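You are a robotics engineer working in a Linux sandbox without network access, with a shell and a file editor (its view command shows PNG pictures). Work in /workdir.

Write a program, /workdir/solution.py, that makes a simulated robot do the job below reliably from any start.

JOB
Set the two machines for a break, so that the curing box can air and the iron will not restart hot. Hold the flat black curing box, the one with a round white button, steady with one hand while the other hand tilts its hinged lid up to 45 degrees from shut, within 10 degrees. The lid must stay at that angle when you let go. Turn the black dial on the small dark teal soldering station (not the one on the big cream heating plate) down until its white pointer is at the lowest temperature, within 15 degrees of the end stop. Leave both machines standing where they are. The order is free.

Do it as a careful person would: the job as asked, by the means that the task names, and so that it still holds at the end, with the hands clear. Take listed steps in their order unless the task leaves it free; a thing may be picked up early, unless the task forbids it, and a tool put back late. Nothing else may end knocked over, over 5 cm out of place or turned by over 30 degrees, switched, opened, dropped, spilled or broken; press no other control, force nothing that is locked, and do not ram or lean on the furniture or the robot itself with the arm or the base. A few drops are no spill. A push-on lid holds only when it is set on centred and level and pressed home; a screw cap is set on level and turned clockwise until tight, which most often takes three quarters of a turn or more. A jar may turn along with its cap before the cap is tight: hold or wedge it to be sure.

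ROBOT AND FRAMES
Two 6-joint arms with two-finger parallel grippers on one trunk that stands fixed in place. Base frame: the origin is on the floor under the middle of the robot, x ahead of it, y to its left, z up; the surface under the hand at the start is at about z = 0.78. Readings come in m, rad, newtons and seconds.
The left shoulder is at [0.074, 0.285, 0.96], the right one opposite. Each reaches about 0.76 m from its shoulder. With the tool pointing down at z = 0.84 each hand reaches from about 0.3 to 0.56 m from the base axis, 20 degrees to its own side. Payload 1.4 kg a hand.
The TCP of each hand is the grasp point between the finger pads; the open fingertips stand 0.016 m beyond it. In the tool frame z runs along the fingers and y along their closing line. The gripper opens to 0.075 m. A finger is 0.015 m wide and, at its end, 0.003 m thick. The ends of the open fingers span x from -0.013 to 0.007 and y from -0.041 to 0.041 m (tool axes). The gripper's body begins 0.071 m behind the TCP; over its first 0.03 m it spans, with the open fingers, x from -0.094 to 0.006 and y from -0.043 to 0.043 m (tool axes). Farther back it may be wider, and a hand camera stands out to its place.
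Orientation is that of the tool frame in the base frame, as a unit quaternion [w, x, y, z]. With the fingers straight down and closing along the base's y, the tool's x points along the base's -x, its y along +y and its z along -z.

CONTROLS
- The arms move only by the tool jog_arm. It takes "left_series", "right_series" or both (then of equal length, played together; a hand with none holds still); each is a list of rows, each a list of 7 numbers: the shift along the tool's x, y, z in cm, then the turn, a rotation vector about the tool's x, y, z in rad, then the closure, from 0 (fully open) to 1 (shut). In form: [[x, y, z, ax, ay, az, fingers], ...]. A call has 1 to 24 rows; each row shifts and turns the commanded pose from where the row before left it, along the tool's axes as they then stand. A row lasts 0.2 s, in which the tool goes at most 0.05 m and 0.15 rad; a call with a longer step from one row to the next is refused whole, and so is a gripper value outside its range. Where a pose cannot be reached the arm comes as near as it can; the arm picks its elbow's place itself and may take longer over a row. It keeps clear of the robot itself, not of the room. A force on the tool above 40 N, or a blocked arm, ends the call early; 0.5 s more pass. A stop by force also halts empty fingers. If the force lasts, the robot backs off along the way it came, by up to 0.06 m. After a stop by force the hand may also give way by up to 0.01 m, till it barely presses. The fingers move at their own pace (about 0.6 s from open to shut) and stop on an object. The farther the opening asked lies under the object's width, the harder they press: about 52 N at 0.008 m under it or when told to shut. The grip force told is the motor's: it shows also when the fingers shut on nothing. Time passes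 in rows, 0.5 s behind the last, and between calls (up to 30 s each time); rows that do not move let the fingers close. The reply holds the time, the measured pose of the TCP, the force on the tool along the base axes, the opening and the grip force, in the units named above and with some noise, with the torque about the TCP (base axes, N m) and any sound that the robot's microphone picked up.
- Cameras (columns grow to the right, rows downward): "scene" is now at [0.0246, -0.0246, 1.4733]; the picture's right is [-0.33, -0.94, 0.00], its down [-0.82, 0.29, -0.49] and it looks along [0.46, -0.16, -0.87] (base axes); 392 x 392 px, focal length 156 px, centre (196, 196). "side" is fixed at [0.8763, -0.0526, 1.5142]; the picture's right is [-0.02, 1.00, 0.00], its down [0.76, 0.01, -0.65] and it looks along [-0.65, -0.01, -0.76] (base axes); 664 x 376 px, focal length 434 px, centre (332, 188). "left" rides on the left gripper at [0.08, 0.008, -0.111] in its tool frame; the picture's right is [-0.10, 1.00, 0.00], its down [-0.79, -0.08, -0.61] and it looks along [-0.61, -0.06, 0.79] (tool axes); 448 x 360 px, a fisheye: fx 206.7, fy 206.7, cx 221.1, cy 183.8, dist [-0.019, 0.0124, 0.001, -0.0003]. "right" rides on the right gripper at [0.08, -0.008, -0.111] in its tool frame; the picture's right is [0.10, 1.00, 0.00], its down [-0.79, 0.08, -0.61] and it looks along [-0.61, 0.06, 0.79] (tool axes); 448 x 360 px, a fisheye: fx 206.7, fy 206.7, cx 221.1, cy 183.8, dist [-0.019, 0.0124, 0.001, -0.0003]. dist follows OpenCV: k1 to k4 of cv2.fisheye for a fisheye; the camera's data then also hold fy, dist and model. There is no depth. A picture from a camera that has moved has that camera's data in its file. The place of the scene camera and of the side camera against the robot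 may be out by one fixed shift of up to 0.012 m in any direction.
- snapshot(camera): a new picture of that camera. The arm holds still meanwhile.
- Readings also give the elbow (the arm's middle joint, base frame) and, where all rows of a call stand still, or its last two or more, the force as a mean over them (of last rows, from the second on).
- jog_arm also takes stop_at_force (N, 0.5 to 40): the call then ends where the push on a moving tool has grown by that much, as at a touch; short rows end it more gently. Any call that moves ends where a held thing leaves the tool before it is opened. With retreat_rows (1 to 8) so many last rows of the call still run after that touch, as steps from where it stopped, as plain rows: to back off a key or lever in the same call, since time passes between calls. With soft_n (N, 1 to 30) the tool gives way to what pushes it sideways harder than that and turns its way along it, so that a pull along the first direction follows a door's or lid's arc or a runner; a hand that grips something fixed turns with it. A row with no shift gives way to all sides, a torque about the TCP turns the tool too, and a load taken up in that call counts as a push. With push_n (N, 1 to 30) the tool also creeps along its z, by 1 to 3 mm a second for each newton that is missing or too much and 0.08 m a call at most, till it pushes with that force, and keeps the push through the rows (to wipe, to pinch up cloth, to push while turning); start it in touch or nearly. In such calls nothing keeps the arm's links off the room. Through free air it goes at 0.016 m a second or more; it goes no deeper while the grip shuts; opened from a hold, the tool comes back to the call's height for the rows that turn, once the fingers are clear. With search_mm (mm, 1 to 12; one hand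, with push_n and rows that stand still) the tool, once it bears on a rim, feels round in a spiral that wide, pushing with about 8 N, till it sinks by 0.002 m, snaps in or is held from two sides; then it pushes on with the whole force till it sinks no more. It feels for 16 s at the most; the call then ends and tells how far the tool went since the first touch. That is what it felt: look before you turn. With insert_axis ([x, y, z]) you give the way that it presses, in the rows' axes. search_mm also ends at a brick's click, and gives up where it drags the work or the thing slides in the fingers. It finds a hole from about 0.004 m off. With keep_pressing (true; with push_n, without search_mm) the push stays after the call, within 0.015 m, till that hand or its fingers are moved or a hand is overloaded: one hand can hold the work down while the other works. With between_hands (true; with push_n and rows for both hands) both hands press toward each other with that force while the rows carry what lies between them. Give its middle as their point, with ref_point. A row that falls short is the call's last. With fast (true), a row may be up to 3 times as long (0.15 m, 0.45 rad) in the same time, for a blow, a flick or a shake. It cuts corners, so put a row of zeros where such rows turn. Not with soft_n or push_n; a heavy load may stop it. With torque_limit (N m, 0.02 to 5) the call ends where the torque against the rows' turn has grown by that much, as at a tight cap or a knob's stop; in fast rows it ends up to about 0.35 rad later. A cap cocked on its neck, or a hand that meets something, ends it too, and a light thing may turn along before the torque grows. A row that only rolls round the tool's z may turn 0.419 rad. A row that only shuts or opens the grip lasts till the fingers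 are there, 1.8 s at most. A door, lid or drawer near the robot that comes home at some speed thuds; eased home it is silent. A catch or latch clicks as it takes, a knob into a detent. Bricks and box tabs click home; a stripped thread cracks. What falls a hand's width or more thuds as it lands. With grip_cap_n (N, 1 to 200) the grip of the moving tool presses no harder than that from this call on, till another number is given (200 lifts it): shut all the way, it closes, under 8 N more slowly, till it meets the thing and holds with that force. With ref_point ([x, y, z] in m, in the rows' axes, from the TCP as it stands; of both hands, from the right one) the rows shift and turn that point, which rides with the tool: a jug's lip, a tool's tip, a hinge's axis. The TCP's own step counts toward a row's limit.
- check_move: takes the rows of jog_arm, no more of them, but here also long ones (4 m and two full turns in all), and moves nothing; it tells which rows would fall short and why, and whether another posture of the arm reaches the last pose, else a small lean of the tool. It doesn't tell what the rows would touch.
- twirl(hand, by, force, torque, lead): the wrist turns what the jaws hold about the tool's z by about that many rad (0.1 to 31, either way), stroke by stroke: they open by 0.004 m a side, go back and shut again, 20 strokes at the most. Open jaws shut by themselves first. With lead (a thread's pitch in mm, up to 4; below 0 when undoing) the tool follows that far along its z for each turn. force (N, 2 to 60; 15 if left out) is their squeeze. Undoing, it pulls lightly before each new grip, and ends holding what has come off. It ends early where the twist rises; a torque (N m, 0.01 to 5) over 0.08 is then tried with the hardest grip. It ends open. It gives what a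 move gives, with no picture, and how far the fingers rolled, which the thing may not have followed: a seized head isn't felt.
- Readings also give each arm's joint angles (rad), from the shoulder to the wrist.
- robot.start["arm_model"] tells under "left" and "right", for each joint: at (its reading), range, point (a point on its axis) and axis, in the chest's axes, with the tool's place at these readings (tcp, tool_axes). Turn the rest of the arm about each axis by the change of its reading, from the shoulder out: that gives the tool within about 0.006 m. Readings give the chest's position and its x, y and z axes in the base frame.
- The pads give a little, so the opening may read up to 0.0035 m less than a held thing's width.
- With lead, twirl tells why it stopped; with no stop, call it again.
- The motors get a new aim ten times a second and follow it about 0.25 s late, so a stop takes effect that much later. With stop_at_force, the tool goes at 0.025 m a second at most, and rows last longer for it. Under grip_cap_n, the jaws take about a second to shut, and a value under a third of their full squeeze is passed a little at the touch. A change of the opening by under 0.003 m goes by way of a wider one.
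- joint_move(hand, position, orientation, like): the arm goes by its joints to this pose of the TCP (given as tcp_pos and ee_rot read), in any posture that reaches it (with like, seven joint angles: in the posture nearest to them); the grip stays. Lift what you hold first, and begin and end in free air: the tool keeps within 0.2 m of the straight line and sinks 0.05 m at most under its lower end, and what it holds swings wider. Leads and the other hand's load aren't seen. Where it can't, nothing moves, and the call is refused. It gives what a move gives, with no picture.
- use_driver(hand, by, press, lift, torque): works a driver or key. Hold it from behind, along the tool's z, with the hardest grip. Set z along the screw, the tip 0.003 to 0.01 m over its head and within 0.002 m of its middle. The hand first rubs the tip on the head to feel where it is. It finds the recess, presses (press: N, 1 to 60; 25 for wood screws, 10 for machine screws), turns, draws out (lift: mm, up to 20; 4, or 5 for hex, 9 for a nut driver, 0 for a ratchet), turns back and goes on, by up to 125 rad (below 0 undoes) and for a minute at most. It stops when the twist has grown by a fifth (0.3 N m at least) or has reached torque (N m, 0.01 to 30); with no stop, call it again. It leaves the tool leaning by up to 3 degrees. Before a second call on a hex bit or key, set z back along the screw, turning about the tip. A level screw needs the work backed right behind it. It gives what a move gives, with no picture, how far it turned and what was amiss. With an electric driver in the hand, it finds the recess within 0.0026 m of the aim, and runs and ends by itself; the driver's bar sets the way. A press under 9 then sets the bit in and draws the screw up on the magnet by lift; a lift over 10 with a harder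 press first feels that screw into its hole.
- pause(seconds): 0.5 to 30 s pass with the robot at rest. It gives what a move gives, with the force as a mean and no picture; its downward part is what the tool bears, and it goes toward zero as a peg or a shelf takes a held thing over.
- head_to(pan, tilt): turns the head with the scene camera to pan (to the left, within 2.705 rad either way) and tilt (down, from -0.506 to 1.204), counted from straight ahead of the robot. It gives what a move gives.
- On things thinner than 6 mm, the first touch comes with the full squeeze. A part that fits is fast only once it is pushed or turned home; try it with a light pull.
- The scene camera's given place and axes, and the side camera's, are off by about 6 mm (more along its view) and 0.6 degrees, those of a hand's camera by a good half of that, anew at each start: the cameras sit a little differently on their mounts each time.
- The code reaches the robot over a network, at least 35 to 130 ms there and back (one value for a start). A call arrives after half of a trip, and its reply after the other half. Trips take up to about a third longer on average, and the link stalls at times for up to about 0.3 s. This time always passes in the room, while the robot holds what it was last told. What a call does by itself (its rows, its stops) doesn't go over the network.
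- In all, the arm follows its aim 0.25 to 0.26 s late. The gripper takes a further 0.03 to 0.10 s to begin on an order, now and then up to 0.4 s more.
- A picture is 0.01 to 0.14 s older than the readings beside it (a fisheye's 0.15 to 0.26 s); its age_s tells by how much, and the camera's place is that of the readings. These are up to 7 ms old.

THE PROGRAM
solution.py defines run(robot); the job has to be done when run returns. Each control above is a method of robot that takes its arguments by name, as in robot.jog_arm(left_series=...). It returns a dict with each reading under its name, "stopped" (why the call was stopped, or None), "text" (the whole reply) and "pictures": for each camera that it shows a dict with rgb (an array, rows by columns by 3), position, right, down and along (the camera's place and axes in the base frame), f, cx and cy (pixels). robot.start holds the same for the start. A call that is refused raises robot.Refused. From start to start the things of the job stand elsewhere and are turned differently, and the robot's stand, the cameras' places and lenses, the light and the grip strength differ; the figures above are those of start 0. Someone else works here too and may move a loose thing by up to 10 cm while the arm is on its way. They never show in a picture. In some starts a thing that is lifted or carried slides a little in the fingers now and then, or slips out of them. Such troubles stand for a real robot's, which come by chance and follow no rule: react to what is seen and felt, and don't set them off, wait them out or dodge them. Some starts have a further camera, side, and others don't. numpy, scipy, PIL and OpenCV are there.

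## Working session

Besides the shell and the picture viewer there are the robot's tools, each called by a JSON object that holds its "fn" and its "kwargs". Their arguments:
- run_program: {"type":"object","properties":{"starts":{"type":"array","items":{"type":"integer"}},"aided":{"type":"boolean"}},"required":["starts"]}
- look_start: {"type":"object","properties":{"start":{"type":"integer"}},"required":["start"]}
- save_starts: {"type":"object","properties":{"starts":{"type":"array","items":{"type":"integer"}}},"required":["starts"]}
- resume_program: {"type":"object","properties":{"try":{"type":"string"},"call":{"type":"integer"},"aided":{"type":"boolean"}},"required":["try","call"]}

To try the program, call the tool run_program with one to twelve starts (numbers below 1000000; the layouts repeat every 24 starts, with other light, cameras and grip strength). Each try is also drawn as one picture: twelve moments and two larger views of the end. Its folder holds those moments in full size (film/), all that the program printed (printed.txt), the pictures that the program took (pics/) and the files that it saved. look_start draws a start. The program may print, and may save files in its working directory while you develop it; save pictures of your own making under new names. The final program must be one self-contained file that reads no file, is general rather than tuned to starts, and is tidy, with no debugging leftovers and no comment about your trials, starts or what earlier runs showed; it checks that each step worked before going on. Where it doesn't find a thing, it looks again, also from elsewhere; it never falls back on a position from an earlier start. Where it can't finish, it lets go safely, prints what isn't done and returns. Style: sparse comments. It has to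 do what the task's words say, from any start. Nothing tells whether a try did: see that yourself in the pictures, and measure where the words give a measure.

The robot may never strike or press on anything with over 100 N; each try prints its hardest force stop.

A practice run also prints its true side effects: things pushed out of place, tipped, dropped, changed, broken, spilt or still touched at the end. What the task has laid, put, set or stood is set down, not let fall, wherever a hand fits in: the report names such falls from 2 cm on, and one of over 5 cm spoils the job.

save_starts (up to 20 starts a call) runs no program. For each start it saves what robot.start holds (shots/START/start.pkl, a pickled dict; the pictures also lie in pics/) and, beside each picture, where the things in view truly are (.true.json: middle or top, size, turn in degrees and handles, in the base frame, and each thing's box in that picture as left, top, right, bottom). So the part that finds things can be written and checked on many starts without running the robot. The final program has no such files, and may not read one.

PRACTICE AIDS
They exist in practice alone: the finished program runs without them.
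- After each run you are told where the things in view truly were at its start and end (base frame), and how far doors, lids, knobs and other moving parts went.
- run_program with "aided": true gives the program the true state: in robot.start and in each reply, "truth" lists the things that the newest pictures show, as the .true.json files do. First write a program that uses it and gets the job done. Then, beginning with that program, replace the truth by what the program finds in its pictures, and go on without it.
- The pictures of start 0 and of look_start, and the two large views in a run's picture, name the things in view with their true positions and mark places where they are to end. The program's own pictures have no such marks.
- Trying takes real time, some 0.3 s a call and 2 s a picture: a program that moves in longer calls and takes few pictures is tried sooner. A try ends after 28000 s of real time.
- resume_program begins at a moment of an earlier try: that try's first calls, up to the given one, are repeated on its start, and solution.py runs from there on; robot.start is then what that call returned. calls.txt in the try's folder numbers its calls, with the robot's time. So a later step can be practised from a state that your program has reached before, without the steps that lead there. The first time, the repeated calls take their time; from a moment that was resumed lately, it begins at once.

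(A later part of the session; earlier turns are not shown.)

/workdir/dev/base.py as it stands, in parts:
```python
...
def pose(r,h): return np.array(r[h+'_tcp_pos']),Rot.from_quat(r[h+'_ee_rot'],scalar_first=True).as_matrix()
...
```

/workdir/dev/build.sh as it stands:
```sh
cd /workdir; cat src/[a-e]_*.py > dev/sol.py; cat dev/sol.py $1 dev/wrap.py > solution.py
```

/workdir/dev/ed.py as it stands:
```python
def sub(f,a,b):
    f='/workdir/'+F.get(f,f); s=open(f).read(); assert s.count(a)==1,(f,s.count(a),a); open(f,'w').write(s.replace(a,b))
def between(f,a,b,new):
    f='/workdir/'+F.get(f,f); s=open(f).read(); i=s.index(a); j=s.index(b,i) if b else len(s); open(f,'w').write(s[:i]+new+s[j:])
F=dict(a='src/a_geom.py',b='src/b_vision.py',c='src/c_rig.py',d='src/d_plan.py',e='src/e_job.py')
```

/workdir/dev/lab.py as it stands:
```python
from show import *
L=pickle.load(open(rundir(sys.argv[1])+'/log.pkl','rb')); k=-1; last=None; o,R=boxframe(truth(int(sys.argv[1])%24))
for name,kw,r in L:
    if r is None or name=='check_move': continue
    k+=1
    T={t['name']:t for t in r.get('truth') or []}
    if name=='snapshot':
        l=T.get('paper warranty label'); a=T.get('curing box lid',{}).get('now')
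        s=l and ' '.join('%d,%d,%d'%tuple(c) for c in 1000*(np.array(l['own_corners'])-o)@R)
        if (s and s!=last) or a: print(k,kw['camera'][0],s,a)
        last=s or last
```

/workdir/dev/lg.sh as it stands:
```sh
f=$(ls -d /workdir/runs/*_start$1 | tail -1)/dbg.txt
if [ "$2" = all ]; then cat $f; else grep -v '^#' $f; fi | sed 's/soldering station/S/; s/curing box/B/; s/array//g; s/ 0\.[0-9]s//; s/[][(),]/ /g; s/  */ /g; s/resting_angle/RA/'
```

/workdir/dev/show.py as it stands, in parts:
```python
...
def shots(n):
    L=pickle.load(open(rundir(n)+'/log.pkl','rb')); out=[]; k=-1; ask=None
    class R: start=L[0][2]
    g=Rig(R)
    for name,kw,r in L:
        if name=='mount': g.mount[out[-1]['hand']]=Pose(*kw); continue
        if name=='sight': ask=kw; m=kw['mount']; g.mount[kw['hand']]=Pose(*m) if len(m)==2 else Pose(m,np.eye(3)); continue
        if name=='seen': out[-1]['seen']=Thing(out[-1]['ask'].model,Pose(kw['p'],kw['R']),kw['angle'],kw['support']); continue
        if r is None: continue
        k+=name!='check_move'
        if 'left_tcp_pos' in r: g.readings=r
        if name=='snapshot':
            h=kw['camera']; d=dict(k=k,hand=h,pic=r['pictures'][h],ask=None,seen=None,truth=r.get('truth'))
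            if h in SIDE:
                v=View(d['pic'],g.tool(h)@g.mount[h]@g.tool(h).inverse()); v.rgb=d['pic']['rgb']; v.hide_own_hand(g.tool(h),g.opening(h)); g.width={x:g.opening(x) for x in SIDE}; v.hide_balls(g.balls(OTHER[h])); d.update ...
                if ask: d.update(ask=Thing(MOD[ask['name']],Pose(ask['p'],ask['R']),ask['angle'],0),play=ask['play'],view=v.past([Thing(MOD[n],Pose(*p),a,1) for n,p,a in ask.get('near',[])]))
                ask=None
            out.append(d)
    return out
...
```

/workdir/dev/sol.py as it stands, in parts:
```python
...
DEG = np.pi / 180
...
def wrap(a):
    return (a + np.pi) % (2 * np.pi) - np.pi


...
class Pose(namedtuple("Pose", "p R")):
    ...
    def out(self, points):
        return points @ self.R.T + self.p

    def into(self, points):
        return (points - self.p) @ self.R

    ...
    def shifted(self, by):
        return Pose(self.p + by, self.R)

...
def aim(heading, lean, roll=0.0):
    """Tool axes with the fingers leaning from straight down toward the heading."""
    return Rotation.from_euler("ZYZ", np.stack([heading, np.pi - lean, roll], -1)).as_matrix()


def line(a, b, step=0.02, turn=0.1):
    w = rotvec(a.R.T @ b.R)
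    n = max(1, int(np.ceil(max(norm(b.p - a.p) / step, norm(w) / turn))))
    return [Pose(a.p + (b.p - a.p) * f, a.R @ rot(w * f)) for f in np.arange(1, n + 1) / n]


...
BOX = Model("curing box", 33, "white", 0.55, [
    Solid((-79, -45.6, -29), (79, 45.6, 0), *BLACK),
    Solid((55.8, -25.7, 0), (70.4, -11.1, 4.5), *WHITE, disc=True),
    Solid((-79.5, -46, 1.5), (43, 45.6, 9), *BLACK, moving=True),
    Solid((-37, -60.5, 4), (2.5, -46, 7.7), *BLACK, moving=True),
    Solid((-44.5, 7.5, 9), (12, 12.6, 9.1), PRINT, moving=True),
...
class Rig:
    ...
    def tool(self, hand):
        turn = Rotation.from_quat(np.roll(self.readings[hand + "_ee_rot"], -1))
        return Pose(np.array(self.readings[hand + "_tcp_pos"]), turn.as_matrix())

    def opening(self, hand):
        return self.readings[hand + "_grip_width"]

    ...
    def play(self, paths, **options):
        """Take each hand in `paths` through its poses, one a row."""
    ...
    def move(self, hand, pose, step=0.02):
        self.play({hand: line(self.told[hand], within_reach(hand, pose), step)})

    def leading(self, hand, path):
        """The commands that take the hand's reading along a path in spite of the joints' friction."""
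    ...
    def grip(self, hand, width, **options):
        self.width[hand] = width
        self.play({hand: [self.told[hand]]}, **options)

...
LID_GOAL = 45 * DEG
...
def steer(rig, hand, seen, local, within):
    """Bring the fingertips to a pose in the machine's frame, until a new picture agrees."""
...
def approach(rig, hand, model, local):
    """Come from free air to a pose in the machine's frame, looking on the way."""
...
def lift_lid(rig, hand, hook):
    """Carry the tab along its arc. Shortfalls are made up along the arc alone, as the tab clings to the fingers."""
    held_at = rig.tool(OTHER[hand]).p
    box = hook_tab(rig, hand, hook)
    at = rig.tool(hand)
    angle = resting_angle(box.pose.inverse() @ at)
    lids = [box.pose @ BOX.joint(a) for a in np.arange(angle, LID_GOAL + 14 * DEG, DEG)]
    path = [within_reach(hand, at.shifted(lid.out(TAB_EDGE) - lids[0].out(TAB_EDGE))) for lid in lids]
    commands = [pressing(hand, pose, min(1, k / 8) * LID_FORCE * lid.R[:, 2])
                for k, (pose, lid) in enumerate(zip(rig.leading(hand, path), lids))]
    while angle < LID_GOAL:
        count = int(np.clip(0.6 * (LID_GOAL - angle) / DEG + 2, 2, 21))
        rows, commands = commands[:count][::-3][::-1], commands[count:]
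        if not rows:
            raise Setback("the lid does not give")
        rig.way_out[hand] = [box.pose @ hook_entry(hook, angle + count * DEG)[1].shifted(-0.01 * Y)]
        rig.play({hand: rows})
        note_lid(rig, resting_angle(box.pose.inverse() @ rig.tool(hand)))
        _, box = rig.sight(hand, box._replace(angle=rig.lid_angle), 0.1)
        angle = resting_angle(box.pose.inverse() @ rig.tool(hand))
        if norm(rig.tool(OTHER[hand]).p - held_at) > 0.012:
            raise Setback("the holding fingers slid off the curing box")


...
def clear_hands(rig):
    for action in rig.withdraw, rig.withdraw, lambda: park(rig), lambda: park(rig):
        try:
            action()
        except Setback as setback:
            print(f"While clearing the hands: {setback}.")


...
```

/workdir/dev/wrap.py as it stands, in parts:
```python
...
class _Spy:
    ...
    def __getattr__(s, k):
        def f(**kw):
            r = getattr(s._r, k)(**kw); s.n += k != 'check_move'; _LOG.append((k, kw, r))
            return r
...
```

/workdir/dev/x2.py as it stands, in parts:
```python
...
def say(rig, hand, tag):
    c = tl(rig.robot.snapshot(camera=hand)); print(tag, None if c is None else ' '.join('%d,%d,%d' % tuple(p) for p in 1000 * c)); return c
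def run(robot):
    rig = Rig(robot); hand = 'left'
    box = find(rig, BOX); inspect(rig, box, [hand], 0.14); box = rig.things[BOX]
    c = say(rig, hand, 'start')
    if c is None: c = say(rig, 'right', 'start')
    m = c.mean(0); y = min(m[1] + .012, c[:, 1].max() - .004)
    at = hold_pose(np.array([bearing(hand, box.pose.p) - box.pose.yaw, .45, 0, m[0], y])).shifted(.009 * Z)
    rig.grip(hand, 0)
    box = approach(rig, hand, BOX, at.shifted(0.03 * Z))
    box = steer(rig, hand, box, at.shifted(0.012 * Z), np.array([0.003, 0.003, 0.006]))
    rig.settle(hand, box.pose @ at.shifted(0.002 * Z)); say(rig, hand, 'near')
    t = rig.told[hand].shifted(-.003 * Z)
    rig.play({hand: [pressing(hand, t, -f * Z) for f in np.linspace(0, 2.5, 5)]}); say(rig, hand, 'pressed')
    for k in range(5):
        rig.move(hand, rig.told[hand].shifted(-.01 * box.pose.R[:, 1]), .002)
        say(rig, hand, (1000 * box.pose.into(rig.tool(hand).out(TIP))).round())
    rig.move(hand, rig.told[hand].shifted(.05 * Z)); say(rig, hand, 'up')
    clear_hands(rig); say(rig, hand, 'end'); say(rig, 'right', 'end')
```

```bash
cd /workdir/dev && python - <<'E'
s=open('x2.py').read(); s=s[:s.index("    m = c.mean(0)")]+'''    m = c.mean(0); w = np.ptp(c[:, 0]); w = .04 if w > .03 else .02
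    front = c[c[:, 1].argsort()[:2]].mean(0)
    R = aim(np.pi / 2, .6 if w < .03 else .3); P = np.array([0, 0, .009])
    at = Pose(front + (0, -.002 if w < .03 else 0.001, 0.003) - R @ P, R)
    rig.grip(hand, w + .016)
    box = approach(rig, hand, BOX, at.shifted(0.03 * Z))
    box = steer(rig, hand, box, at.shifted(0.012 * Z), .003)
    box = steer(rig, hand, box, at, .0025); say(rig, hand, (1000 * box.pose.into(rig.tool(hand).out(P))).round())
    for d in .008, .004, 0, -.004:
        rig.grip(hand, w + d); say(rig, hand, rig.opening(hand))
    for d in (0, 0, .008), (0, -.02, 0), (0, -.02, 0), (0, 0, -.02), (0, .015, -.012), (0, 0, -.008):
        rig.play({hand: rig.leading(hand, line(rig.tool(hand), rig.tool(hand).shifted(box.pose.R @ d), .002))})
        say(rig, hand, (1000 * box.pose.into(rig.tool(hand).out(P))).round())
    for d in 0, .004, .016:
        rig.grip(hand, w + d); say(rig, hand, rig.opening(hand))
    rig.move(hand, rig.told[hand].shifted(.05 * Z)); say(rig, hand, 'up')
    clear_hands(rig); say(rig, hand, 'end'); say(rig, 'right', 'end')
'''
open('x2.py','w').write(s)
E
bash build.sh dev/x2.py
```

```text
(no output)
```

{"fn": "run_program", "kwargs": {"starts": [45], "aided": true}}

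```text
start 45: the program ran to its end; ended at 51 s after 53 calls; force stops 0; side effects: warranty tag on the floor; warranty tag was pushed out of place; uv box lid is still touched; picture: runs/019_start45/film.png
truly, at the start (base frame, m): UV curing box middle [0.538, -0.068, 0.799], turned -106.0 degrees; curing box lid middle [0.542, -0.051, 0.819], turned to -0.0 degrees (shut 0.0, open 100.0); temperature dial middle [0.614, 0.083, 0.839], turned to 70.0 degrees (shut 0.0, open 240.0); heating plate dial middle [0.355, -0.365, 0.836], turned to 0.0 degrees (shut 0.0, open 240.0); charging board middle [0.353, 0.414, 0.781], turned -28.0 degrees; white supply lead middle [0.401, 0.53, 0.844]; tan supply lead middle [0.415, 0.528, 0.845]; red supply lead middle [0.388, 0.54, 0.832]; beige supply lead middle [0.409, 0.538, 0.84]; loudspeaker module middle [0.396, 0.446, 0.785], turned -28.0 degrees; heating plate switch middle [0.358, -0.432, 0.827], turned to -12.0 degrees (shut -12.0, open 12.0); copper heat spreader middle [0.388, 0.457, 0.78], turned -12.0 degrees; long rubber block middle [0.417, 0.375, 0.787], turned 0.0 degrees; scorched rubber block middle [0.409, 0.345, 0.787], turned 0.0 degrees; blue phone mainboard middle [0.325, 0.27, 0.79], turned -73.0 degrees; phone back cover middle [0.398, 0.469, 0.784], turned -121.0 degrees
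truly, at the end (base frame, m): UV curing box middle [0.539, -0.069, 0.799], turned -107.0 degrees; curing box lid middle [0.543, -0.052, 0.819], turned to -0.0 degrees (shut 0.0, open 100.0); temperature dial middle [0.614, 0.083, 0.839], turned to 70.0 degrees (shut 0.0, open 240.0); paper warranty label middle [0.495, -0.042, 0.83], its own corners [[0.514, -0.037, 0.839], [0.475, -0.034, 0.836], [0.475, -0.047, 0.82], [0.515, -0.049, 0.824]], 90% lying open; soldering iron cord middle [0.501, -0.024, 0.785]; curing box button middle [0.503, -0.124, 0.814], slid to -0.0 (shut 0.0, open 0.002); spare part pack middle [0.481, 0.045, 0.782], turned 0.0 degrees; right mat lid middle [0.495, 0.093, 0.788], turned to -0.0 degrees (shut 0.0, open 130.0); small black phone middle [0.361, 0.037, 0.784], turned -86.0 degrees; soldering station switch middle [0.606, 0.032, 0.83], turned to -12.0 degrees (shut -12.0, open 12.0); black key flex middle [0.441, 0.1, 0.783], turned -94.0 degrees; red precision screwdriver middle [0.448, 0.093, 0.793], turned -97.0 degrees; taped microphone middle [0.47, 0.116, 0.785], turned -90.0 degrees; flat file middle [0.412, 0.098, 0.789], turned -83.0 degrees; wide rubber offcut middle [0.39, 0.096, 0.785], turned 0.0 degrees; amber tape wad middle [0.472, 0.129, 0.785], turned -105.0 degrees
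truly, parts that move: curing box lid turns from 0 (shut) to 100 (open) degrees: -0 at the start, -0 to -0 on the way, -0 at the end; temperature dial turns from 0 (shut) to 240 (open) degrees: 70 at the start, 70 to 70 on the way, 70 at the end; heating plate dial turns from 0 (shut) to 240 (open) degrees: 0 at the start, 0 to 0 on the way, 0 at the end; heating plate switch turns from -12 (shut) to 12 (open) degrees: -12 at the start, -12 to -12 on the way, -12 at the end; curing box button slides from 0 (shut) to 2 (open) mm: -0 at the start, -0 to -0 on the way, -0 at the end; tweezers arm turns from 0 (shut) to 5 (open) degrees: -0 at the start, -0 to -0 on the way, -0 at the end; soldering station switch turns from -12 (shut) to 12 (open) degrees: -12 at the start, -12 to -12 on the way, -12 at the end; right mat lid turns from 0 (shut) to 130 (open) degrees: -0 at the start, -0 to -0 on the way, -0 at the end
start -25,-28,8 -22,-66,5 -2,-66,6 -4,-26,8
Traceback (most recent call last):
  File "solution.py", line 1351, in run
    try: _run(_Spy(robot))
         ~~~~^^^^^^^^^^^^^
  File "solution.py", line 1291, in run
    box = steer(rig, hand, box, at, .0025); say(rig, hand, (1000 * box.pose.into(rig.tool(hand).out(P))).round())
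  File "solution.py", line 1114, in steer
    rig.settle(hand, seen.pose @ local, 0.8 * within)
    ~~~~~~~~~~^^^^^^^^^^^^^^^^^^^^^^^^^^^^^^^^^^^^^^^
  File "solution.py", line 733, in settle
    raise Setback(f"something holds the {hand} hand back")
<run_path>.Setback: something holds the left hand back
```

```bash
cd /workdir/dev && python - <<'E'
import cv2
im=cv2.imread('../runs/019_start45/film.png'); cv2.imwrite('out/a.png',im[600:])
E
python lab.py 45; bash lg.sh 45 all | tail -12 | cut -c1-130
```

```text
24 l -25,-27,8 -22,-66,5 -2,-66,6 -4,-26,8 -0.0
43 l -27,-27,8 -22,-66,5 -3,-64,6 -7,-24,8 -0.0
48 l -26,-26,8 -23,-66,5 -3,-63,6 -7,-24,8 -0.0
#39 t=42.2 l n=2 0.474 -0.036 0.823 err 1. -2.9 9.9 -0.5 -0.7 0. F 0.4 -2.0 3.0 w 0.0361 
#40 t=43.0 l n=1 0.474 -0.034 0.819 err 0.8 -4.8 12.5 -0.9 -0.7 -0. F -3.6 3.7 3.0 w 0.0361 
#41 t=43.8 l n=1 0.473 -0.034 0.816 err 2.6 -3.9 15.5 -0.7 -1.4 0.1 F 0.5 -1.6 4.1 w 0.0361 
 detect 'B' 0.545 -0.067 0.812 -104 0.46 
 #43 SEE l B 0.46 0.545 -0.067 0.812 d 1.5 1.6 -1.1 -0.2 -0.3 0.3 ang 0.0 tcp -11.5 -65.7 9.6 
#44 t=46.4 l n=1 0.474 -0.033 0.812 err 2.2 -5.5 19. -0.8 -1.4 -0.6 F -1.2 -2.0 6.7 w 0.0361 
#45 t=47.1 l n=1 0.474 -0.031 0.809 err 2.4 -7.4 22.1 -1. -1.9 -0.4 F -5.2 4.9 5.5 w 0.0361 
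#46 t=47.9 l n=1 0.472 -0.03 0.805 err 4.3 -8. 25.4 -1.1 -2.7 -0.1 F -1.2 -0.3 7.3 w 0.0361 
 detect 'B' 0.545 -0.067 0.811 -105 0.47 
 #48 SEE l B 0.47 0.545 -0.067 0.811 d 0.3 -0.5 -1. -0.1 0.2 -0.8 ang 0.0 tcp -11.1 -65. 9.3 
#49 t=50.9 l n=1 0.473 -0.029 0.804 err 4.2 -9.3 27.1 -1.5 -3. -0.2 F -5.1 2.8 7.4 w 0.0361 
SETBACK something holds the left hand back
```

View /workdir/dev/out/a.png

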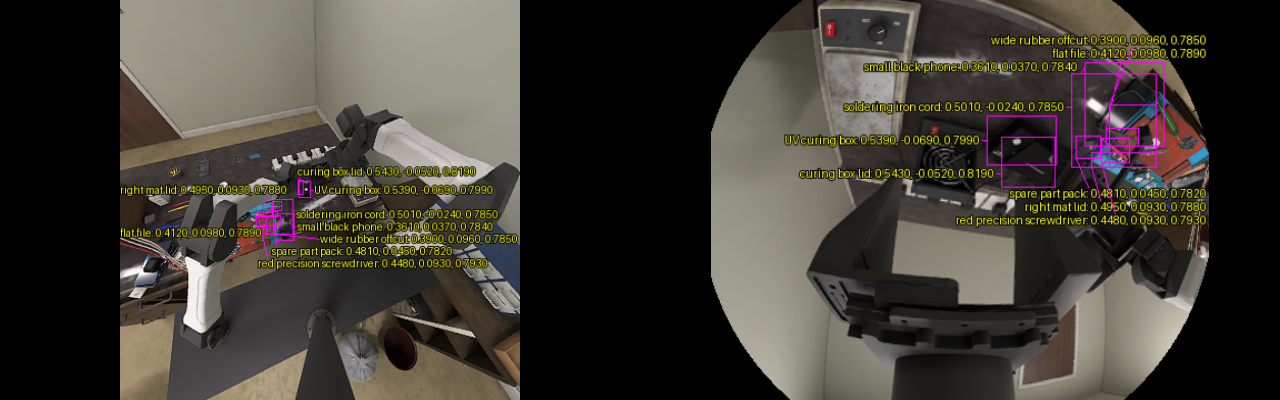

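```bash
cd /workdir/dev && python - <<'E'
from ed import *
sub('e','''    while angle < LID_GOAL:
        count = int(np.clip(0.6 * (LID_GOAL - angle) / DEG + 2, 2, 21))''','''    while angle < LID_GOAL - 2 * DEG:
        count = int(np.clip(0.6 * (LID_GOAL - angle) / DEG + 1, 2, 21))''')
sub('dev/wrap.py',"s.n += k != 'check_move'","s.n += 1")
sub('dev/show.py',"k+=name!='check_move'","k+=1")
sub('dev/lab.py'," or name=='check_move'","")
E
bash build.sh
```

```text
(no output)
```

{"fn": "run_program", "kwargs": {"starts": [40,41,42,43,44,46,47,53]}}

```text
start 40: the program ran to its end; ended at 136 s after 111 calls; force stops 0; side effects: none; picture: runs/020_start40/film.png
truly, at the start (base frame, m): UV curing box middle [0.491, -0.019, 0.799], turned -104.0 degrees; curing box lid middle [0.494, -0.001, 0.819], turned to -0.0 degrees (shut 0.0, open 100.0); temperature dial middle [0.564, 0.133, 0.839], turned to 70.0 degrees (shut 0.0, open 240.0); heating plate dial middle [0.305, -0.315, 0.836], turned to 0.0 degrees (shut 0.0, open 240.0); charging board middle [0.303, 0.464, 0.781], turned -28.0 degrees; scorched rubber block middle [0.359, 0.395, 0.787], turned 0.0 degrees; long rubber block middle [0.367, 0.425, 0.787], turned 0.0 degrees; heating plate switch middle [0.308, -0.382, 0.827], turned to -12.0 degrees (shut -12.0, open 12.0); white supply lead middle [0.351, 0.58, 0.844]; blue phone mainboard middle [0.275, 0.32, 0.79], turned -73.0 degrees; tan supply lead middle [0.365, 0.578, 0.845]; loudspeaker module middle [0.346, 0.496, 0.785], turned -28.0 degrees; screen heating plate middle [0.4, -0.34, 0.806], turned -90.0 degrees; copper heat spreader middle [0.338, 0.507, 0.78], turned -12.0 degrees; beige supply lead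 middle [0.359, 0.588, 0.84]; red supply lead middle [0.338, 0.59, 0.832]
truly, at the end (base frame, m): UV curing box middle [0.491, -0.019, 0.799], turned -103.0 degrees; curing box lid middle [0.507, -0.004, 0.852], turned to 45.5 degrees (shut 0.0, open 100.0); temperature dial middle [0.564, 0.133, 0.839], turned to -0.0 degrees (shut 0.0, open 240.0); heating plate dial middle [0.305, -0.315, 0.836], turned to 0.0 degrees (shut 0.0, open 240.0); tweezers arm middle [0.362, 0.223, 0.793], turned to -0.0 degrees (shut 0.0, open 5.0); curved tweezers middle [0.363, 0.232, 0.792], turned -55.0 degrees; tin heat shield middle [0.342, 0.223, 0.788], turned -90.0 degrees; small lithium cell middle [0.391, 0.219, 0.79], turned -140.0 degrees; opened neckband module middle [0.428, 0.266, 0.791], turned -57.0 degrees; red soldering pad middle [0.322, 0.27, 0.785], turned -92.0 degrees; silicone work mat middle [0.365, 0.284, 0.784], turned -92.0 degrees; plastic pry stick middle [0.427, 0.293, 0.79], turned -28.0 degrees; heating plate switch middle [0.308, -0.382, 0.827], turned to -12.0 degrees (shut -12.0, open 12.0); screen heating plate middle [0.4, -0.34, 0.806], turned -90.0 degrees; white earbud middle [0.42, 0.319, 0.791], turned -102.0 degrees; charging port middle [0.414, 0.202, 0.785], turned -124.0 degrees
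truly, parts that move: curing box lid turns from 0 (shut) to 100 (open) degrees: -0 at the start, -0 to 45.6 on the way, 45.5 at the end; temperature dial turns from 0 (shut) to 240 (open) degrees: 70 at the start, -0 to 70 on the way, -0 at the end; heating plate dial turns from 0 (shut) to 240 (open) degrees: 0 at the start, 0 to 0 on the way, 0 at the end; heating plate switch turns from -12 (shut) to 12 (open) degrees: -12 at the start, -12 to -12 on the way, -12 at the end; fan rotor turns from 0 (shut) to 360 (open) degrees: -0 at the start, -0 to -0 on the way, -0 at the end; tweezers arm turns from 0 (shut) to 5 (open) degrees: -0 at the start, -0 to -0 on the way, -0 at the end; middle mat lid turns from 0 (shut) to 130 (open) degrees: -0 at the start, -0 to -0 on the way, -0 at the end; right mat lid turns from 0 (shut) to 130 (open) degrees: -0 at the start, -0 to -0 on the way, -0 at the end

start 41: the program ran to its end; ended at 261 s after 214 calls; force stops 0; side effects: none; picture: runs/020_start41/film.png
truly, at the start (base frame, m): UV curing box middle [0.541, -0.118, 0.799], turned -115.0 degrees; curing box lid middle [0.547, -0.102, 0.819], turned to -0.0 degrees (shut 0.0, open 100.0); temperature dial middle [0.614, 0.033, 0.839], turned to 70.0 degrees (shut 0.0, open 240.0); soldering iron middle [0.321, 0.103, 0.795], turned -101.0 degrees; small black phone middle [0.361, -0.013, 0.784], turned -86.0 degrees; wide rubber offcut middle [0.39, 0.046, 0.785], turned 0.0 degrees; heating plate dial middle [0.355, -0.415, 0.836], turned to 0.0 degrees (shut 0.0, open 240.0); tin heat shield middle [0.392, 0.123, 0.788], turned -90.0 degrees; curing box button middle [0.498, -0.167, 0.815], slid to -0.0 (shut 0.0, open 0.002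); flat file middle [0.412, 0.048, 0.789], turned -83.0 degrees; tweezers arm middle [0.411, 0.123, 0.793], turned to -0.0 degrees (shut 0.0, open 5.0); red soldering pad middle [0.372, 0.17, 0.785], turned -92.0 degrees; curved tweezers middle [0.413, 0.132, 0.792], turned -55.0 degrees; blue phone mainboard middle [0.325, 0.22, 0.79], turned -73.0 degrees; red precision screwdriver middle [0.448, 0.043, 0.793], turned -97.0 degrees; small lithium cell middle [0.441, 0.119, 0.79], turned -140.0 degrees
truly, at the end (base frame, m): UV curing box middle [0.542, -0.118, 0.799], turned -116.0 degrees; curing box lid middle [0.562, -0.108, 0.853], turned to 46.6 degrees (shut 0.0, open 100.0); temperature dial middle [0.615, 0.033, 0.839], turned to 0.0 degrees (shut 0.0, open 240.0); blue phone mainboard middle [0.325, 0.22, 0.79], turned -73.0 degrees; heating plate dial middle [0.355, -0.415, 0.836], turned to 0.0 degrees (shut 0.0, open 240.0); scorched rubber block middle [0.409, 0.295, 0.787], turned 0.0 degrees; red soldering pad middle [0.372, 0.17, 0.785], turned -92.0 degrees; long rubber block middle [0.417, 0.325, 0.787], turned 0.0 degrees; silicone work mat middle [0.414, 0.184, 0.784], turned -92.0 degrees; white earbud middle [0.47, 0.219, 0.791], turned -102.0 degrees; curing box button middle [0.498, -0.167, 0.814], slid to -0.0 (shut 0.0, open 0.002); charging board middle [0.353, 0.364, 0.781], turned -28.0 degrees; tweezers arm middle [0.411, 0.123, 0.793], turned to -0.0 degrees (shut 0.0, open 5.0); tin heat shield middle [0.392, 0.123, 0.788], turned -90.0 degrees; plastic pry stick middle [0.477, 0.193, 0.79], turned -28.0 degrees; curved tweezers middle [0.413, 0.132, 0.792], turned -55.0 degrees
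truly, parts that move: curing box lid turns from 0 (shut) to 100 (open) degrees: -0 at the start, -0 to 46.7 on the way, 46.6 at the end; temperature dial turns from 0 (shut) to 240 (open) degrees: 70 at the start, 0 to 70 on the way, 0 at the end; heating plate dial turns from 0 (shut) to 240 (open) degrees: 0 at the start, 0 to 0 on the way, 0 at the end; curing box button slides from 0 (shut) to 2 (open) mm: -0 at the start, -0 to -0 on the way, -0 at the end; tweezers arm turns from 0 (shut) to 5 (open) degrees: -0 at the start, -0 to -0 on the way, -0 at the end; soldering station switch turns from -12 (shut) to 12 (open) degrees: -12 at the start, -12 to -12 on the way, -12 at the end; right mat lid turns from 0 (shut) to 130 (open) degrees: -0 at the start, -0 to -0 on the way, -0 at the end; middle mat lid turns from 0 (shut) to 130 (open) degrees: -0 at the start, -0 to -0 on the way, -0 at the end

start 42: the program ran to its end; ended at 139 s after 114 calls; force stops 0; side effects: none; picture: runs/020_start42/film.png
truly, at the start (base frame, m): UV curing box middle [0.46, -0.039, 0.799], turned -8.0 degrees; curing box lid middle [0.442, -0.037, 0.819], turned to -0.0 degrees (shut 0.0, open 100.0); temperature dial middle [0.564, 0.133, 0.839], turned to 70.0 degrees (shut 0.0, open 240.0); wide rubber offcut middle [0.34, 0.146, 0.785], turned 0.0 degrees; small black phone middle [0.311, 0.087, 0.784], turned -86.0 degrees; flat file middle [0.362, 0.148, 0.789], turned -83.0 degrees; soldering iron middle [0.271, 0.203, 0.795], turned -101.0 degrees; red precision screwdriver middle [0.398, 0.143, 0.793], turned -97.0 degrees; tweezers arm middle [0.362, 0.223, 0.793], turned to -0.0 degrees (shut 0.0, open 5.0); tin heat shield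 middle [0.342, 0.223, 0.788], turned -90.0 degrees; curved tweezers middle [0.363, 0.232, 0.792], turned -55.0 degrees; heating plate dial middle [0.305, -0.315, 0.836], turned to 0.0 degrees (shut 0.0, open 240.0); paper warranty label middle [0.41, 0.073, 0.783], its own corners [[0.392, 0.085, 0.783], [0.412, 0.051, 0.78], [0.429, 0.061, 0.782], [0.409, 0.095, 0.784]], 100% lying open; small lithium cell middle [0.391, 0.219, 0.79], turned -140.0 degrees; spare part pack middle [0.431, 0.095, 0.782], turned 0.0 degrees; right mat lid middle [0.445, 0.142, 0.788], turned to -0.0 degrees (shut 0.0, open 130.0)
truly, at the end (base frame, m): UV curing box middle [0.46, -0.038, 0.799], turned -8.0 degrees; curing box lid middle [0.444, -0.024, 0.851], turned to 43.8 degrees (shut 0.0, open 100.0); temperature dial middle [0.565, 0.134, 0.839], turned to -0.0 degrees (shut 0.0, open 240.0); heating plate dial middle [0.305, -0.315, 0.836], turned to 0.0 degrees (shut 0.0, open 240.0); tweezers arm middle [0.362, 0.223, 0.793], turned to -0.0 degrees (shut 0.0, open 5.0); curved tweezers middle [0.363, 0.232, 0.792], turned -55.0 degrees; screen heating plate middle [0.4, -0.34, 0.806], turned -90.0 degrees; heating plate switch middle [0.308, -0.382, 0.827], turned to -12.0 degrees (shut -12.0, open 12.0); tin heat shield middle [0.342, 0.223, 0.788], turned -90.0 degrees; small lithium cell middle [0.391, 0.219, 0.79], turned -140.0 degrees; opened neckband module middle [0.428, 0.266, 0.791], turned -57.0 degrees; red soldering pad middle [0.322, 0.27, 0.785], turned -92.0 degrees; silicone work mat middle [0.365, 0.284, 0.784], turned -92.0 degrees; plastic pry stick middle [0.427, 0.293, 0.79], turned -28.0 degrees; white earbud middle [0.42, 0.319, 0.791], turned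 -102.0 degrees; charging port middle [0.414, 0.202, 0.785], turned -124.0 degrees
truly, parts that move: curing box lid turns from 0 (shut) to 100 (open) degrees: -0 at the start, -0 to 43.9 on the way, 43.8 at the end; temperature dial turns from 0 (shut) to 240 (open) degrees: 70 at the start, -0 to 70 on the way, -0 at the end; tweezers arm turns from 0 (shut) to 5 (open) degrees: -0 at the start, -0 to -0 on the way, -0 at the end; heating plate dial turns from 0 (shut) to 240 (open) degrees: 0 at the start, 0 to 0 on the way, 0 at the end; right mat lid turns from 0 (shut) to 130 (open) degrees: -0 at the start, -0 to -0 on the way, -0 at the end; fan rotor turns from 0 (shut) to 360 (open) degrees: -0 at the start, -0 to -0 on the way, -0 at the end; middle mat lid turns from 0 (shut) to 130 (open) degrees: -0 at the start, -0 to -0 on the way, -0 at the end; left mat lid turns from 0 (shut) to 130 (open) degrees: -0 at the start, -0 to -0 on the way, -0 at the end

start 43: the program ran to its end; ended at 160 s after 116 calls; force stops 0; side effects: none; picture: runs/020_start43/film.png
truly, at the start (base frame, m): UV curing box middle [0.41, -0.122, 0.795], turned -42.0 degrees; curing box lid middle [0.397, -0.111, 0.815], turned to -0.0 degrees (shut 0.0, open 100.0); temperature dial middle [0.614, 0.083, 0.839], turned to 70.0 degrees (shut 0.0, open 240.0); heating plate dial middle [0.355, -0.365, 0.836], turned to 0.0 degrees (shut 0.0, open 240.0); soldering iron middle [0.321, 0.153, 0.795], turned -101.0 degrees; small black phone middle [0.361, 0.037, 0.784], turned -86.0 degrees; curing box button middle [0.445, -0.178, 0.811], slid to -0.0 (shut 0.0, open 0.002); wide rubber offcut middle [0.39, 0.096, 0.785], turned 0.0 degrees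; flat file middle [0.412, 0.098, 0.789], turned -83.0 degrees; heating plate switch middle [0.357, -0.432, 0.827], turned to -12.0 degrees (shut -12.0, open 12.0); tin heat shield middle [0.392, 0.173, 0.788], turned -90.0 degrees; tweezers arm middle [0.411, 0.173, 0.793], turned to -0.0 degrees (shut 0.0, open 5.0); red precision screwdriver middle [0.448, 0.093, 0.793], turned -97.0 degrees; curved tweezers middle [0.413, 0.182, 0.792], turned -55.0 degrees; screen heating plate middle [0.45, -0.39, 0.806], turned -90.0 degrees; paper warranty label middle [0.464, 0.024, 0.783], its own corners [[0.446, 0.036, 0.784], [0.464, 0.001, 0.78], [0.482, 0.011, 0.781], [0.463, 0.046, 0.784]], 100% lying open
truly, at the end (base frame, m): UV curing box middle [0.41, -0.122, 0.795], turned -42.0 degrees; curing box lid middle [0.405, -0.102, 0.847], turned to 43.3 degrees (shut 0.0, open 100.0); temperature dial middle [0.614, 0.083, 0.839], turned to 0.5 degrees (shut 0.0, open 240.0); heating plate dial middle [0.355, -0.365, 0.836], turned to 0.0 degrees (shut 0.0, open 240.0); blue phone mainboard middle [0.325, 0.27, 0.79], turned -73.0 degrees; red soldering pad middle [0.372, 0.22, 0.785], turned -92.0 degrees; curing box button middle [0.445, -0.178, 0.811], slid to -0.0 (shut 0.0, open 0.002); tweezers arm middle [0.411, 0.173, 0.793], turned to -0.0 degrees (shut 0.0, open 5.0); tin heat shield middle [0.392, 0.173, 0.788], turned -90.0 degrees; silicone work mat middle [0.415, 0.234, 0.784], turned -92.0 degrees; curved tweezers middle [0.413, 0.182, 0.792], turned -55.0 degrees; soldering iron middle [0.321, 0.153, 0.795], turned -101.0 degrees; white earbud middle [0.47, 0.269, 0.791], turned -102.0 degrees; scorched rubber block middle [0.409, 0.345, 0.787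], turned 0.0 degrees; opened neckband module middle [0.478, 0.216, 0.791], turned -57.0 degrees; small lithium cell middle [0.441, 0.169, 0.79], turned -140.0 degrees
truly, parts that move: curing box lid turns from 0 (shut) to 100 (open) degrees: -0 at the start, -0 to 43.4 on the way, 43.3 at the end; temperature dial turns from 0 (shut) to 240 (open) degrees: 70 at the start, 0.5 to 70 on the way, 0.5 at the end; heating plate dial turns from 0 (shut) to 240 (open) degrees: 0 at the start, 0 to 0 on the way, 0 at the end; curing box button slides from 0 (shut) to 2 (open) mm: -0 at the start, -0 to -0 on the way, -0 at the end; heating plate switch turns from -12 (shut) to 12 (open) degrees: -12 at the start, -12 to -12 on the way, -12 at the end; tweezers arm turns from 0 (shut) to 5 (open) degrees: -0 at the start, -0 to -0 on the way, -0 at the end; soldering station switch turns from -12 (shut) to 12 (open) degrees: -12 at the start, -12 to -12 on the way, -12 at the end; right mat lid turns from 0 (shut) to 130 (open) degrees: -0 at the start, -0 to -0 on the way, -0 at the end

start 44: the program ran to its end; ended at 143 s after 114 calls; force stops 0; side effects: none; picture: runs/020_start44/film.png
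truly, at the start (base frame, m): UV curing box middle [0.489, -0.021, 0.799], turned -115.0 degrees; curing box lid middle [0.496, -0.004, 0.819], turned to -0.0 degrees (shut 0.0, open 100.0); temperature dial middle [0.564, 0.133, 0.839], turned to 70.0 degrees (shut 0.0, open 240.0); wide rubber offcut middle [0.34, 0.146, 0.785], turned 0.0 degrees; small black phone middle [0.311, 0.087, 0.784], turned -86.0 degrees; soldering iron middle [0.271, 0.203, 0.795], turned -101.0 degrees; flat file middle [0.362, 0.148, 0.789], turned -83.0 degrees; red precision screwdriver middle [0.398, 0.143, 0.793], turned -97.0 degrees; heating plate dial middle [0.305, -0.315, 0.836], turned to 0.0 degrees (shut 0.0, open 240.0); tweezers arm middle [0.362, 0.223, 0.793], turned to -0.0 degrees (shut 0.0, open 5.0); tin heat shield middle [0.342, 0.223, 0.788], turned -90.0 degrees; curved tweezers middle [0.363, 0.232, 0.792], turned -55.0 degrees; small lithium cell middle [0.391, 0.219, 0.79], turned -140.0 degrees; paper warranty label middle [0.409, 0.069, 0.781], its own corners [[0.389, 0.079, 0.78], [0.414, 0.048, 0.78], [0.429, 0.06, 0.78], [0.404, 0.091, 0.78]], 100% lying open; curing box button middle [0.446, -0.07, 0.814], slid to -0.0 (shut 0.0, open 0.002); spare part pack middle [0.431, 0.095, 0.782], turned 0.0 degrees
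truly, at the end (base frame, m): UV curing box middle [0.49, -0.021, 0.799], turned -115.0 degrees; curing box lid middle [0.509, -0.01, 0.852], turned to 45.1 degrees (shut 0.0, open 100.0); temperature dial middle [0.564, 0.133, 0.839], turned to 0.0 degrees (shut 0.0, open 240.0); heating plate dial middle [0.305, -0.315, 0.836], turned to 0.0 degrees (shut 0.0, open 240.0); tweezers arm middle [0.362, 0.223, 0.793], turned to -0.0 degrees (shut 0.0, open 5.0); curved tweezers middle [0.363, 0.232, 0.792], turned -55.0 degrees; tin heat shield middle [0.342, 0.223, 0.788], turned -90.0 degrees; small lithium cell middle [0.391, 0.219, 0.79], turned -140.0 degrees; opened neckband module middle [0.428, 0.266, 0.791], turned -57.0 degrees; red soldering pad middle [0.322, 0.27, 0.785], turned -92.0 degrees; heating plate switch middle [0.308, -0.382, 0.827], turned to -12.0 degrees (shut -12.0, open 12.0); screen heating plate middle [0.4, -0.34, 0.806], turned -90.0 degrees; silicone work mat middle [0.365, 0.284, 0.784], turned -92.0 degrees; earpiece speaker middle [0.407, 0.306, 0.789], turned -66.0 degrees; plastic pry stick middle [0.427, 0.293, 0.79], turned -28.0 degrees; white earbud middle [0.42, 0.319, 0.791], turned -102.0 degrees
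truly, parts that move: curing box lid turns from 0 (shut) to 100 (open) degrees: -0 at the start, -0 to 45.2 on the way, 45.1 at the end; temperature dial turns from 0 (shut) to 240 (open) degrees: 70 at the start, -0 to 70 on the way, 0 at the end; heating plate dial turns from 0 (shut) to 240 (open) degrees: 0 at the start, 0 to 0 on the way, 0 at the end; tweezers arm turns from 0 (shut) to 5 (open) degrees: -0 at the start, -0 to -0 on the way, -0 at the end; curing box button slides from 0 (shut) to 2 (open) mm: -0 at the start, -0 to -0 on the way, -0 at the end; fan rotor turns from 0 (shut) to 360 (open) degrees: -0 at the start, -0 to -0 on the way, -0 at the end; right mat lid turns from 0 (shut) to 130 (open) degrees: -0 at the start, -0 to -0 on the way, -0 at the end; middle mat lid turns from 0 (shut) to 130 (open) degrees: -0 at the start, -0 to -0 on the way, -0 at the end

start 46: the program ran to its end; ended at 158 s after 113 calls; force stops 0; side effects: none; picture: runs/020_start46/film.png
truly, at the start (base frame, m): UV curing box middle [0.553, -0.069, 0.799], turned -64.0 degrees; curing box lid middle [0.545, -0.054, 0.819], turned to -0.0 degrees (shut 0.0, open 100.0); temperature dial middle [0.614, 0.083, 0.839], turned to 70.0 degrees (shut 0.0, open 240.0); heating plate dial middle [0.355, -0.365, 0.836], turned to 0.0 degrees (shut 0.0, open 240.0); soldering iron middle [0.321, 0.153, 0.795], turned -101.0 degrees; small black phone middle [0.361, 0.037, 0.784], turned -86.0 degrees; wide rubber offcut middle [0.39, 0.096, 0.785], turned 0.0 degrees; flat file middle [0.412, 0.098, 0.789], turned -83.0 degrees; heating plate switch middle [0.357, -0.432, 0.827], turned to -12.0 degrees (shut -12.0, open 12.0); tin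 heat shield middle [0.392, 0.173, 0.788], turned -90.0 degrees; tweezers arm middle [0.411, 0.173, 0.793], turned to -0.0 degrees (shut 0.0, open 5.0); red precision screwdriver middle [0.448, 0.093, 0.793], turned -97.0 degrees; curved tweezers middle [0.413, 0.182, 0.792], turned -55.0 degrees; screen heating plate middle [0.45, -0.39, 0.806], turned -90.0 degrees; red soldering pad middle [0.372, 0.22, 0.785], turned -92.0 degrees; paper warranty label middle [0.462, 0.021, 0.783], its own corners [[0.457, 0.043, 0.784], [0.447, 0.005, 0.78], [0.466, -0.001, 0.78], [0.477, 0.038, 0.784]], 100% lying open
truly, at the end (base frame, m): UV curing box middle [0.554, -0.069, 0.799], turned -64.0 degrees; curing box lid middle [0.559, -0.047, 0.853], turned to 46.2 degrees (shut 0.0, open 100.0); temperature dial middle [0.614, 0.083, 0.839], turned to 0.0 degrees (shut 0.0, open 240.0); heating plate dial middle [0.355, -0.365, 0.836], turned to 0.0 degrees (shut 0.0, open 240.0); blue phone mainboard middle [0.325, 0.27, 0.79], turned -73.0 degrees; red soldering pad middle [0.372, 0.22, 0.785], turned -92.0 degrees; tweezers arm middle [0.411, 0.173, 0.793], turned to -0.0 degrees (shut 0.0, open 5.0); silicone work mat middle [0.415, 0.234, 0.784], turned -92.0 degrees; tin heat shield middle [0.392, 0.173, 0.788], turned -90.0 degrees; curved tweezers middle [0.413, 0.182, 0.792], turned -55.0 degrees; soldering iron middle [0.321, 0.153, 0.795], turned -101.0 degrees; scorched rubber block middle [0.409, 0.345, 0.787], turned 0.0 degrees; white earbud middle [0.47, 0.269, 0.791], turned -102.0 degrees; opened neckband module middle [0.478, 0.216, 0.791], turned -57.0 degrees; small lithium cell middle [0.441, 0.169, 0.79], turned -140.0 degrees; plastic pry stick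 middle [0.477, 0.243, 0.79], turned -28.0 degrees
truly, parts that move: curing box lid turns from 0 (shut) to 100 (open) degrees: -0 at the start, -0 to 46.3 on the way, 46.2 at the end; temperature dial turns from 0 (shut) to 240 (open) degrees: 70 at the start, -0 to 70 on the way, 0 at the end; heating plate dial turns from 0 (shut) to 240 (open) degrees: 0 at the start, 0 to 0 on the way, 0 at the end; heating plate switch turns from -12 (shut) to 12 (open) degrees: -12 at the start, -12 to -12 on the way, -12 at the end; tweezers arm turns from 0 (shut) to 5 (open) degrees: -0 at the start, -0 to -0 on the way, -0 at the end; soldering station switch turns from -12 (shut) to 12 (open) degrees: -12 at the start, -12 to -12 on the way, -12 at the end; right mat lid turns from 0 (shut) to 130 (open) degrees: -0 at the start, -0 to -0 on the way, -0 at the end; middle mat lid turns from 0 (shut) to 130 (open) degrees: -0 at the start, -0 to -0 on the way, -0 at the end

start 47: the program ran to its end; ended at 225 s after 162 calls; force stops 0; side effects: none; picture: runs/020_start47/film.png
truly, at the start (base frame, m): UV curing box middle [0.476, 0.004, 0.799], turned -144.0 degrees; curing box lid middle [0.489, 0.015, 0.819], turned to -0.0 degrees (shut 0.0, open 100.0); temperature dial middle [0.572, 0.14, 0.839], turned to 70.0 degrees (shut 0.0, open 240.0); charging board middle [0.303, 0.464, 0.781], turned -28.0 degrees; scorched rubber block middle [0.359, 0.395, 0.787], turned 0.0 degrees; heating plate dial middle [0.305, -0.315, 0.836], turned to 0.0 degrees (shut 0.0, open 240.0); white supply lead middle [0.351, 0.58, 0.844]; long rubber block middle [0.367, 0.425, 0.787], turned 0.0 degrees; tan supply lead middle [0.365, 0.578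, 0.845]; loudspeaker module middle [0.346, 0.496, 0.785], turned -28.0 degrees; blue phone mainboard middle [0.275, 0.32, 0.79], turned -73.0 degrees; copper heat spreader middle [0.338, 0.507, 0.78], turned -12.0 degrees; beige supply lead middle [0.359, 0.588, 0.84]; red supply lead middle [0.338, 0.59, 0.832]; phone back cover middle [0.348, 0.519, 0.784], turned -121.0 degrees; earbud case lid middle [0.318, 0.616, 0.823], turned to -0.0 degrees (shut 0.0, open 105.0)
truly, at the end (base frame, m): UV curing box middle [0.476, 0.004, 0.799], turned -143.0 degrees; curing box lid middle [0.497, 0.004, 0.852], turned to 44.4 degrees (shut 0.0, open 100.0); temperature dial middle [0.572, 0.14, 0.839], turned to -0.0 degrees (shut 0.0, open 240.0); heating plate dial middle [0.305, -0.315, 0.836], turned to 0.0 degrees (shut 0.0, open 240.0); tweezers arm middle [0.362, 0.223, 0.793], turned to -0.0 degrees (shut 0.0, open 5.0); curved tweezers middle [0.363, 0.232, 0.792], turned -55.0 degrees; tin heat shield middle [0.342, 0.223, 0.788], turned -90.0 degrees; small lithium cell middle [0.391, 0.219, 0.79], turned -140.0 degrees; opened neckband module middle [0.428, 0.266, 0.791], turned -57.0 degrees; red soldering pad middle [0.322, 0.27, 0.785], turned -92.0 degrees; heating plate switch middle [0.308, -0.382, 0.827], turned to -12.0 degrees (shut -12.0, open 12.0); screen heating plate middle [0.4, -0.34, 0.806], turned -90.0 degrees; silicone work mat middle [0.365, 0.284, 0.784], turned -92.0 degrees; plastic pry stick middle [0.427, 0.293, 0.79], turned -28.0 degrees; white earbud middle [0.42, 0.319, 0.791], turned -102.0 degrees; tiny screw middle [0.322, 0.17, 0.789], turned -10.0 degrees
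truly, parts that move: curing box lid turns from 0 (shut) to 100 (open) degrees: -0 at the start, -0 to 44.5 on the way, 44.4 at the end; temperature dial turns from 0 (shut) to 240 (open) degrees: 70 at the start, -0 to 70 on the way, -0 at the end; heating plate dial turns from 0 (shut) to 240 (open) degrees: 0 at the start, 0 to 0 on the way, 0 at the end; earbud case lid turns from 0 (shut) to 105 (open) degrees: -0 at the start, -0 to -0 on the way, -0 at the end; fan rotor turns from 0 (shut) to 360 (open) degrees: -0 at the start, -0 to -0 on the way, -0 at the end; tweezers arm turns from 0 (shut) to 5 (open) degrees: -0 at the start, -0 to -0 on the way, -0 at the end; right mat lid turns from 0 (shut) to 130 (open) degrees: -0 at the start, -0 to -0 on the way, -0 at the end; middle mat lid turns from 0 (shut) to 130 (open) degrees: -0 at the start, -0 to -0 on the way, -0 at the end

start 53: the program ran to its end; ended at 147 s after 114 calls; force stops 0; side effects: none; picture: runs/020_start53/film.png
truly, at the start (base frame, m): UV curing box middle [0.536, -0.058, 0.799], turned -171.0 degrees; curing box lid middle [0.553, -0.054, 0.819], turned to -0.0 degrees (shut 0.0, open 100.0); temperature dial middle [0.614, 0.083, 0.839], turned to 70.0 degrees (shut 0.0, open 240.0); soldering iron middle [0.321, 0.153, 0.795], turned -101.0 degrees; small black phone middle [0.361, 0.037, 0.784], turned -86.0 degrees; wide rubber offcut middle [0.39, 0.096, 0.785], turned 0.0 degrees; heating plate dial middle [0.355, -0.365, 0.836], turned to 0.0 degrees (shut 0.0, open 240.0); flat file middle [0.412, 0.098, 0.789], turned -83.0 degrees; tin heat shield middle [0.392, 0.173, 0.788], turned -90.0 degrees; paper warranty label middle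 [0.451, -0.026, 0.812], its own corners [[0.462, -0.045, 0.814], [0.46, -0.006, 0.812], [0.44, -0.007, 0.81], [0.442, -0.046, 0.812]], 100% lying open; tweezers arm middle [0.411, 0.173, 0.793], turned to -0.0 degrees (shut 0.0, open 5.0); red precision screwdriver middle [0.448, 0.093, 0.793], turned -97.0 degrees; curved tweezers middle [0.413, 0.182, 0.792], turned -55.0 degrees; curing box button middle [0.471, -0.049, 0.814], slid to -0.0 (shut 0.0, open 0.002); red soldering pad middle [0.372, 0.22, 0.785], turned -92.0 degrees; small lithium cell middle [0.441, 0.169, 0.79], turned -140.0 degrees
truly, at the end (base frame, m): UV curing box middle [0.536, -0.058, 0.799], turned -172.0 degrees; curing box lid middle [0.554, -0.069, 0.854], turned to 47.1 degrees (shut 0.0, open 100.0); temperature dial middle [0.614, 0.083, 0.839], turned to -0.0 degrees (shut 0.0, open 240.0); heating plate dial middle [0.355, -0.365, 0.836], turned to 0.0 degrees (shut 0.0, open 240.0); blue phone mainboard middle [0.325, 0.27, 0.79], turned -73.0 degrees; red soldering pad middle [0.372, 0.22, 0.785], turned -92.0 degrees; tweezers arm middle [0.411, 0.173, 0.793], turned to -0.0 degrees (shut 0.0, open 5.0); tin heat shield middle [0.392, 0.173, 0.788], turned -90.0 degrees; curved tweezers middle [0.413, 0.182, 0.792], turned -55.0 degrees; silicone work mat middle [0.415, 0.234, 0.784], turned -92.0 degrees; soldering iron middle [0.321, 0.153, 0.795], turned -101.0 degrees; white earbud middle [0.47, 0.269, 0.791], turned -102.0 degrees; small lithium cell middle [0.441, 0.169, 0.79], turned -140.0 degrees; opened neckband module middle [0.478, 0.216, 0.791], turned -57.0 degrees; scorched rubber block middle [0.409, 0.345, 0.787], turned 0.0 degrees; plastic pry stick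 middle [0.477, 0.243, 0.79], turned -28.0 degrees
truly, parts that move: curing box lid turns from 0 (shut) to 100 (open) degrees: -0 at the start, -0 to 47.2 on the way, 47.1 at the end; temperature dial turns from 0 (shut) to 240 (open) degrees: 70 at the start, -0 to 70 on the way, -0 at the end; heating plate dial turns from 0 (shut) to 240 (open) degrees: 0 at the start, 0 to 0 on the way, 0 at the end; tweezers arm turns from 0 (shut) to 5 (open) degrees: -0 at the start, -0 to -0 on the way, -0 at the end; curing box button slides from 0 (shut) to 2 (open) mm: -0 at the start, -0 to -0 on the way, -0 at the end; fan rotor turns from 0 (shut) to 360 (open) degrees: -0 at the start, -0 to -0 on the way, -0 at the end; heating plate switch turns from -12 (shut) to 12 (open) degrees: -12 at the start, -12 to -12 on the way, -12 at the end; soldering station switch turns from -12 (shut) to 12 (open) degrees: -12 at the start, -12 to -12 on the way, -12 at the end
```

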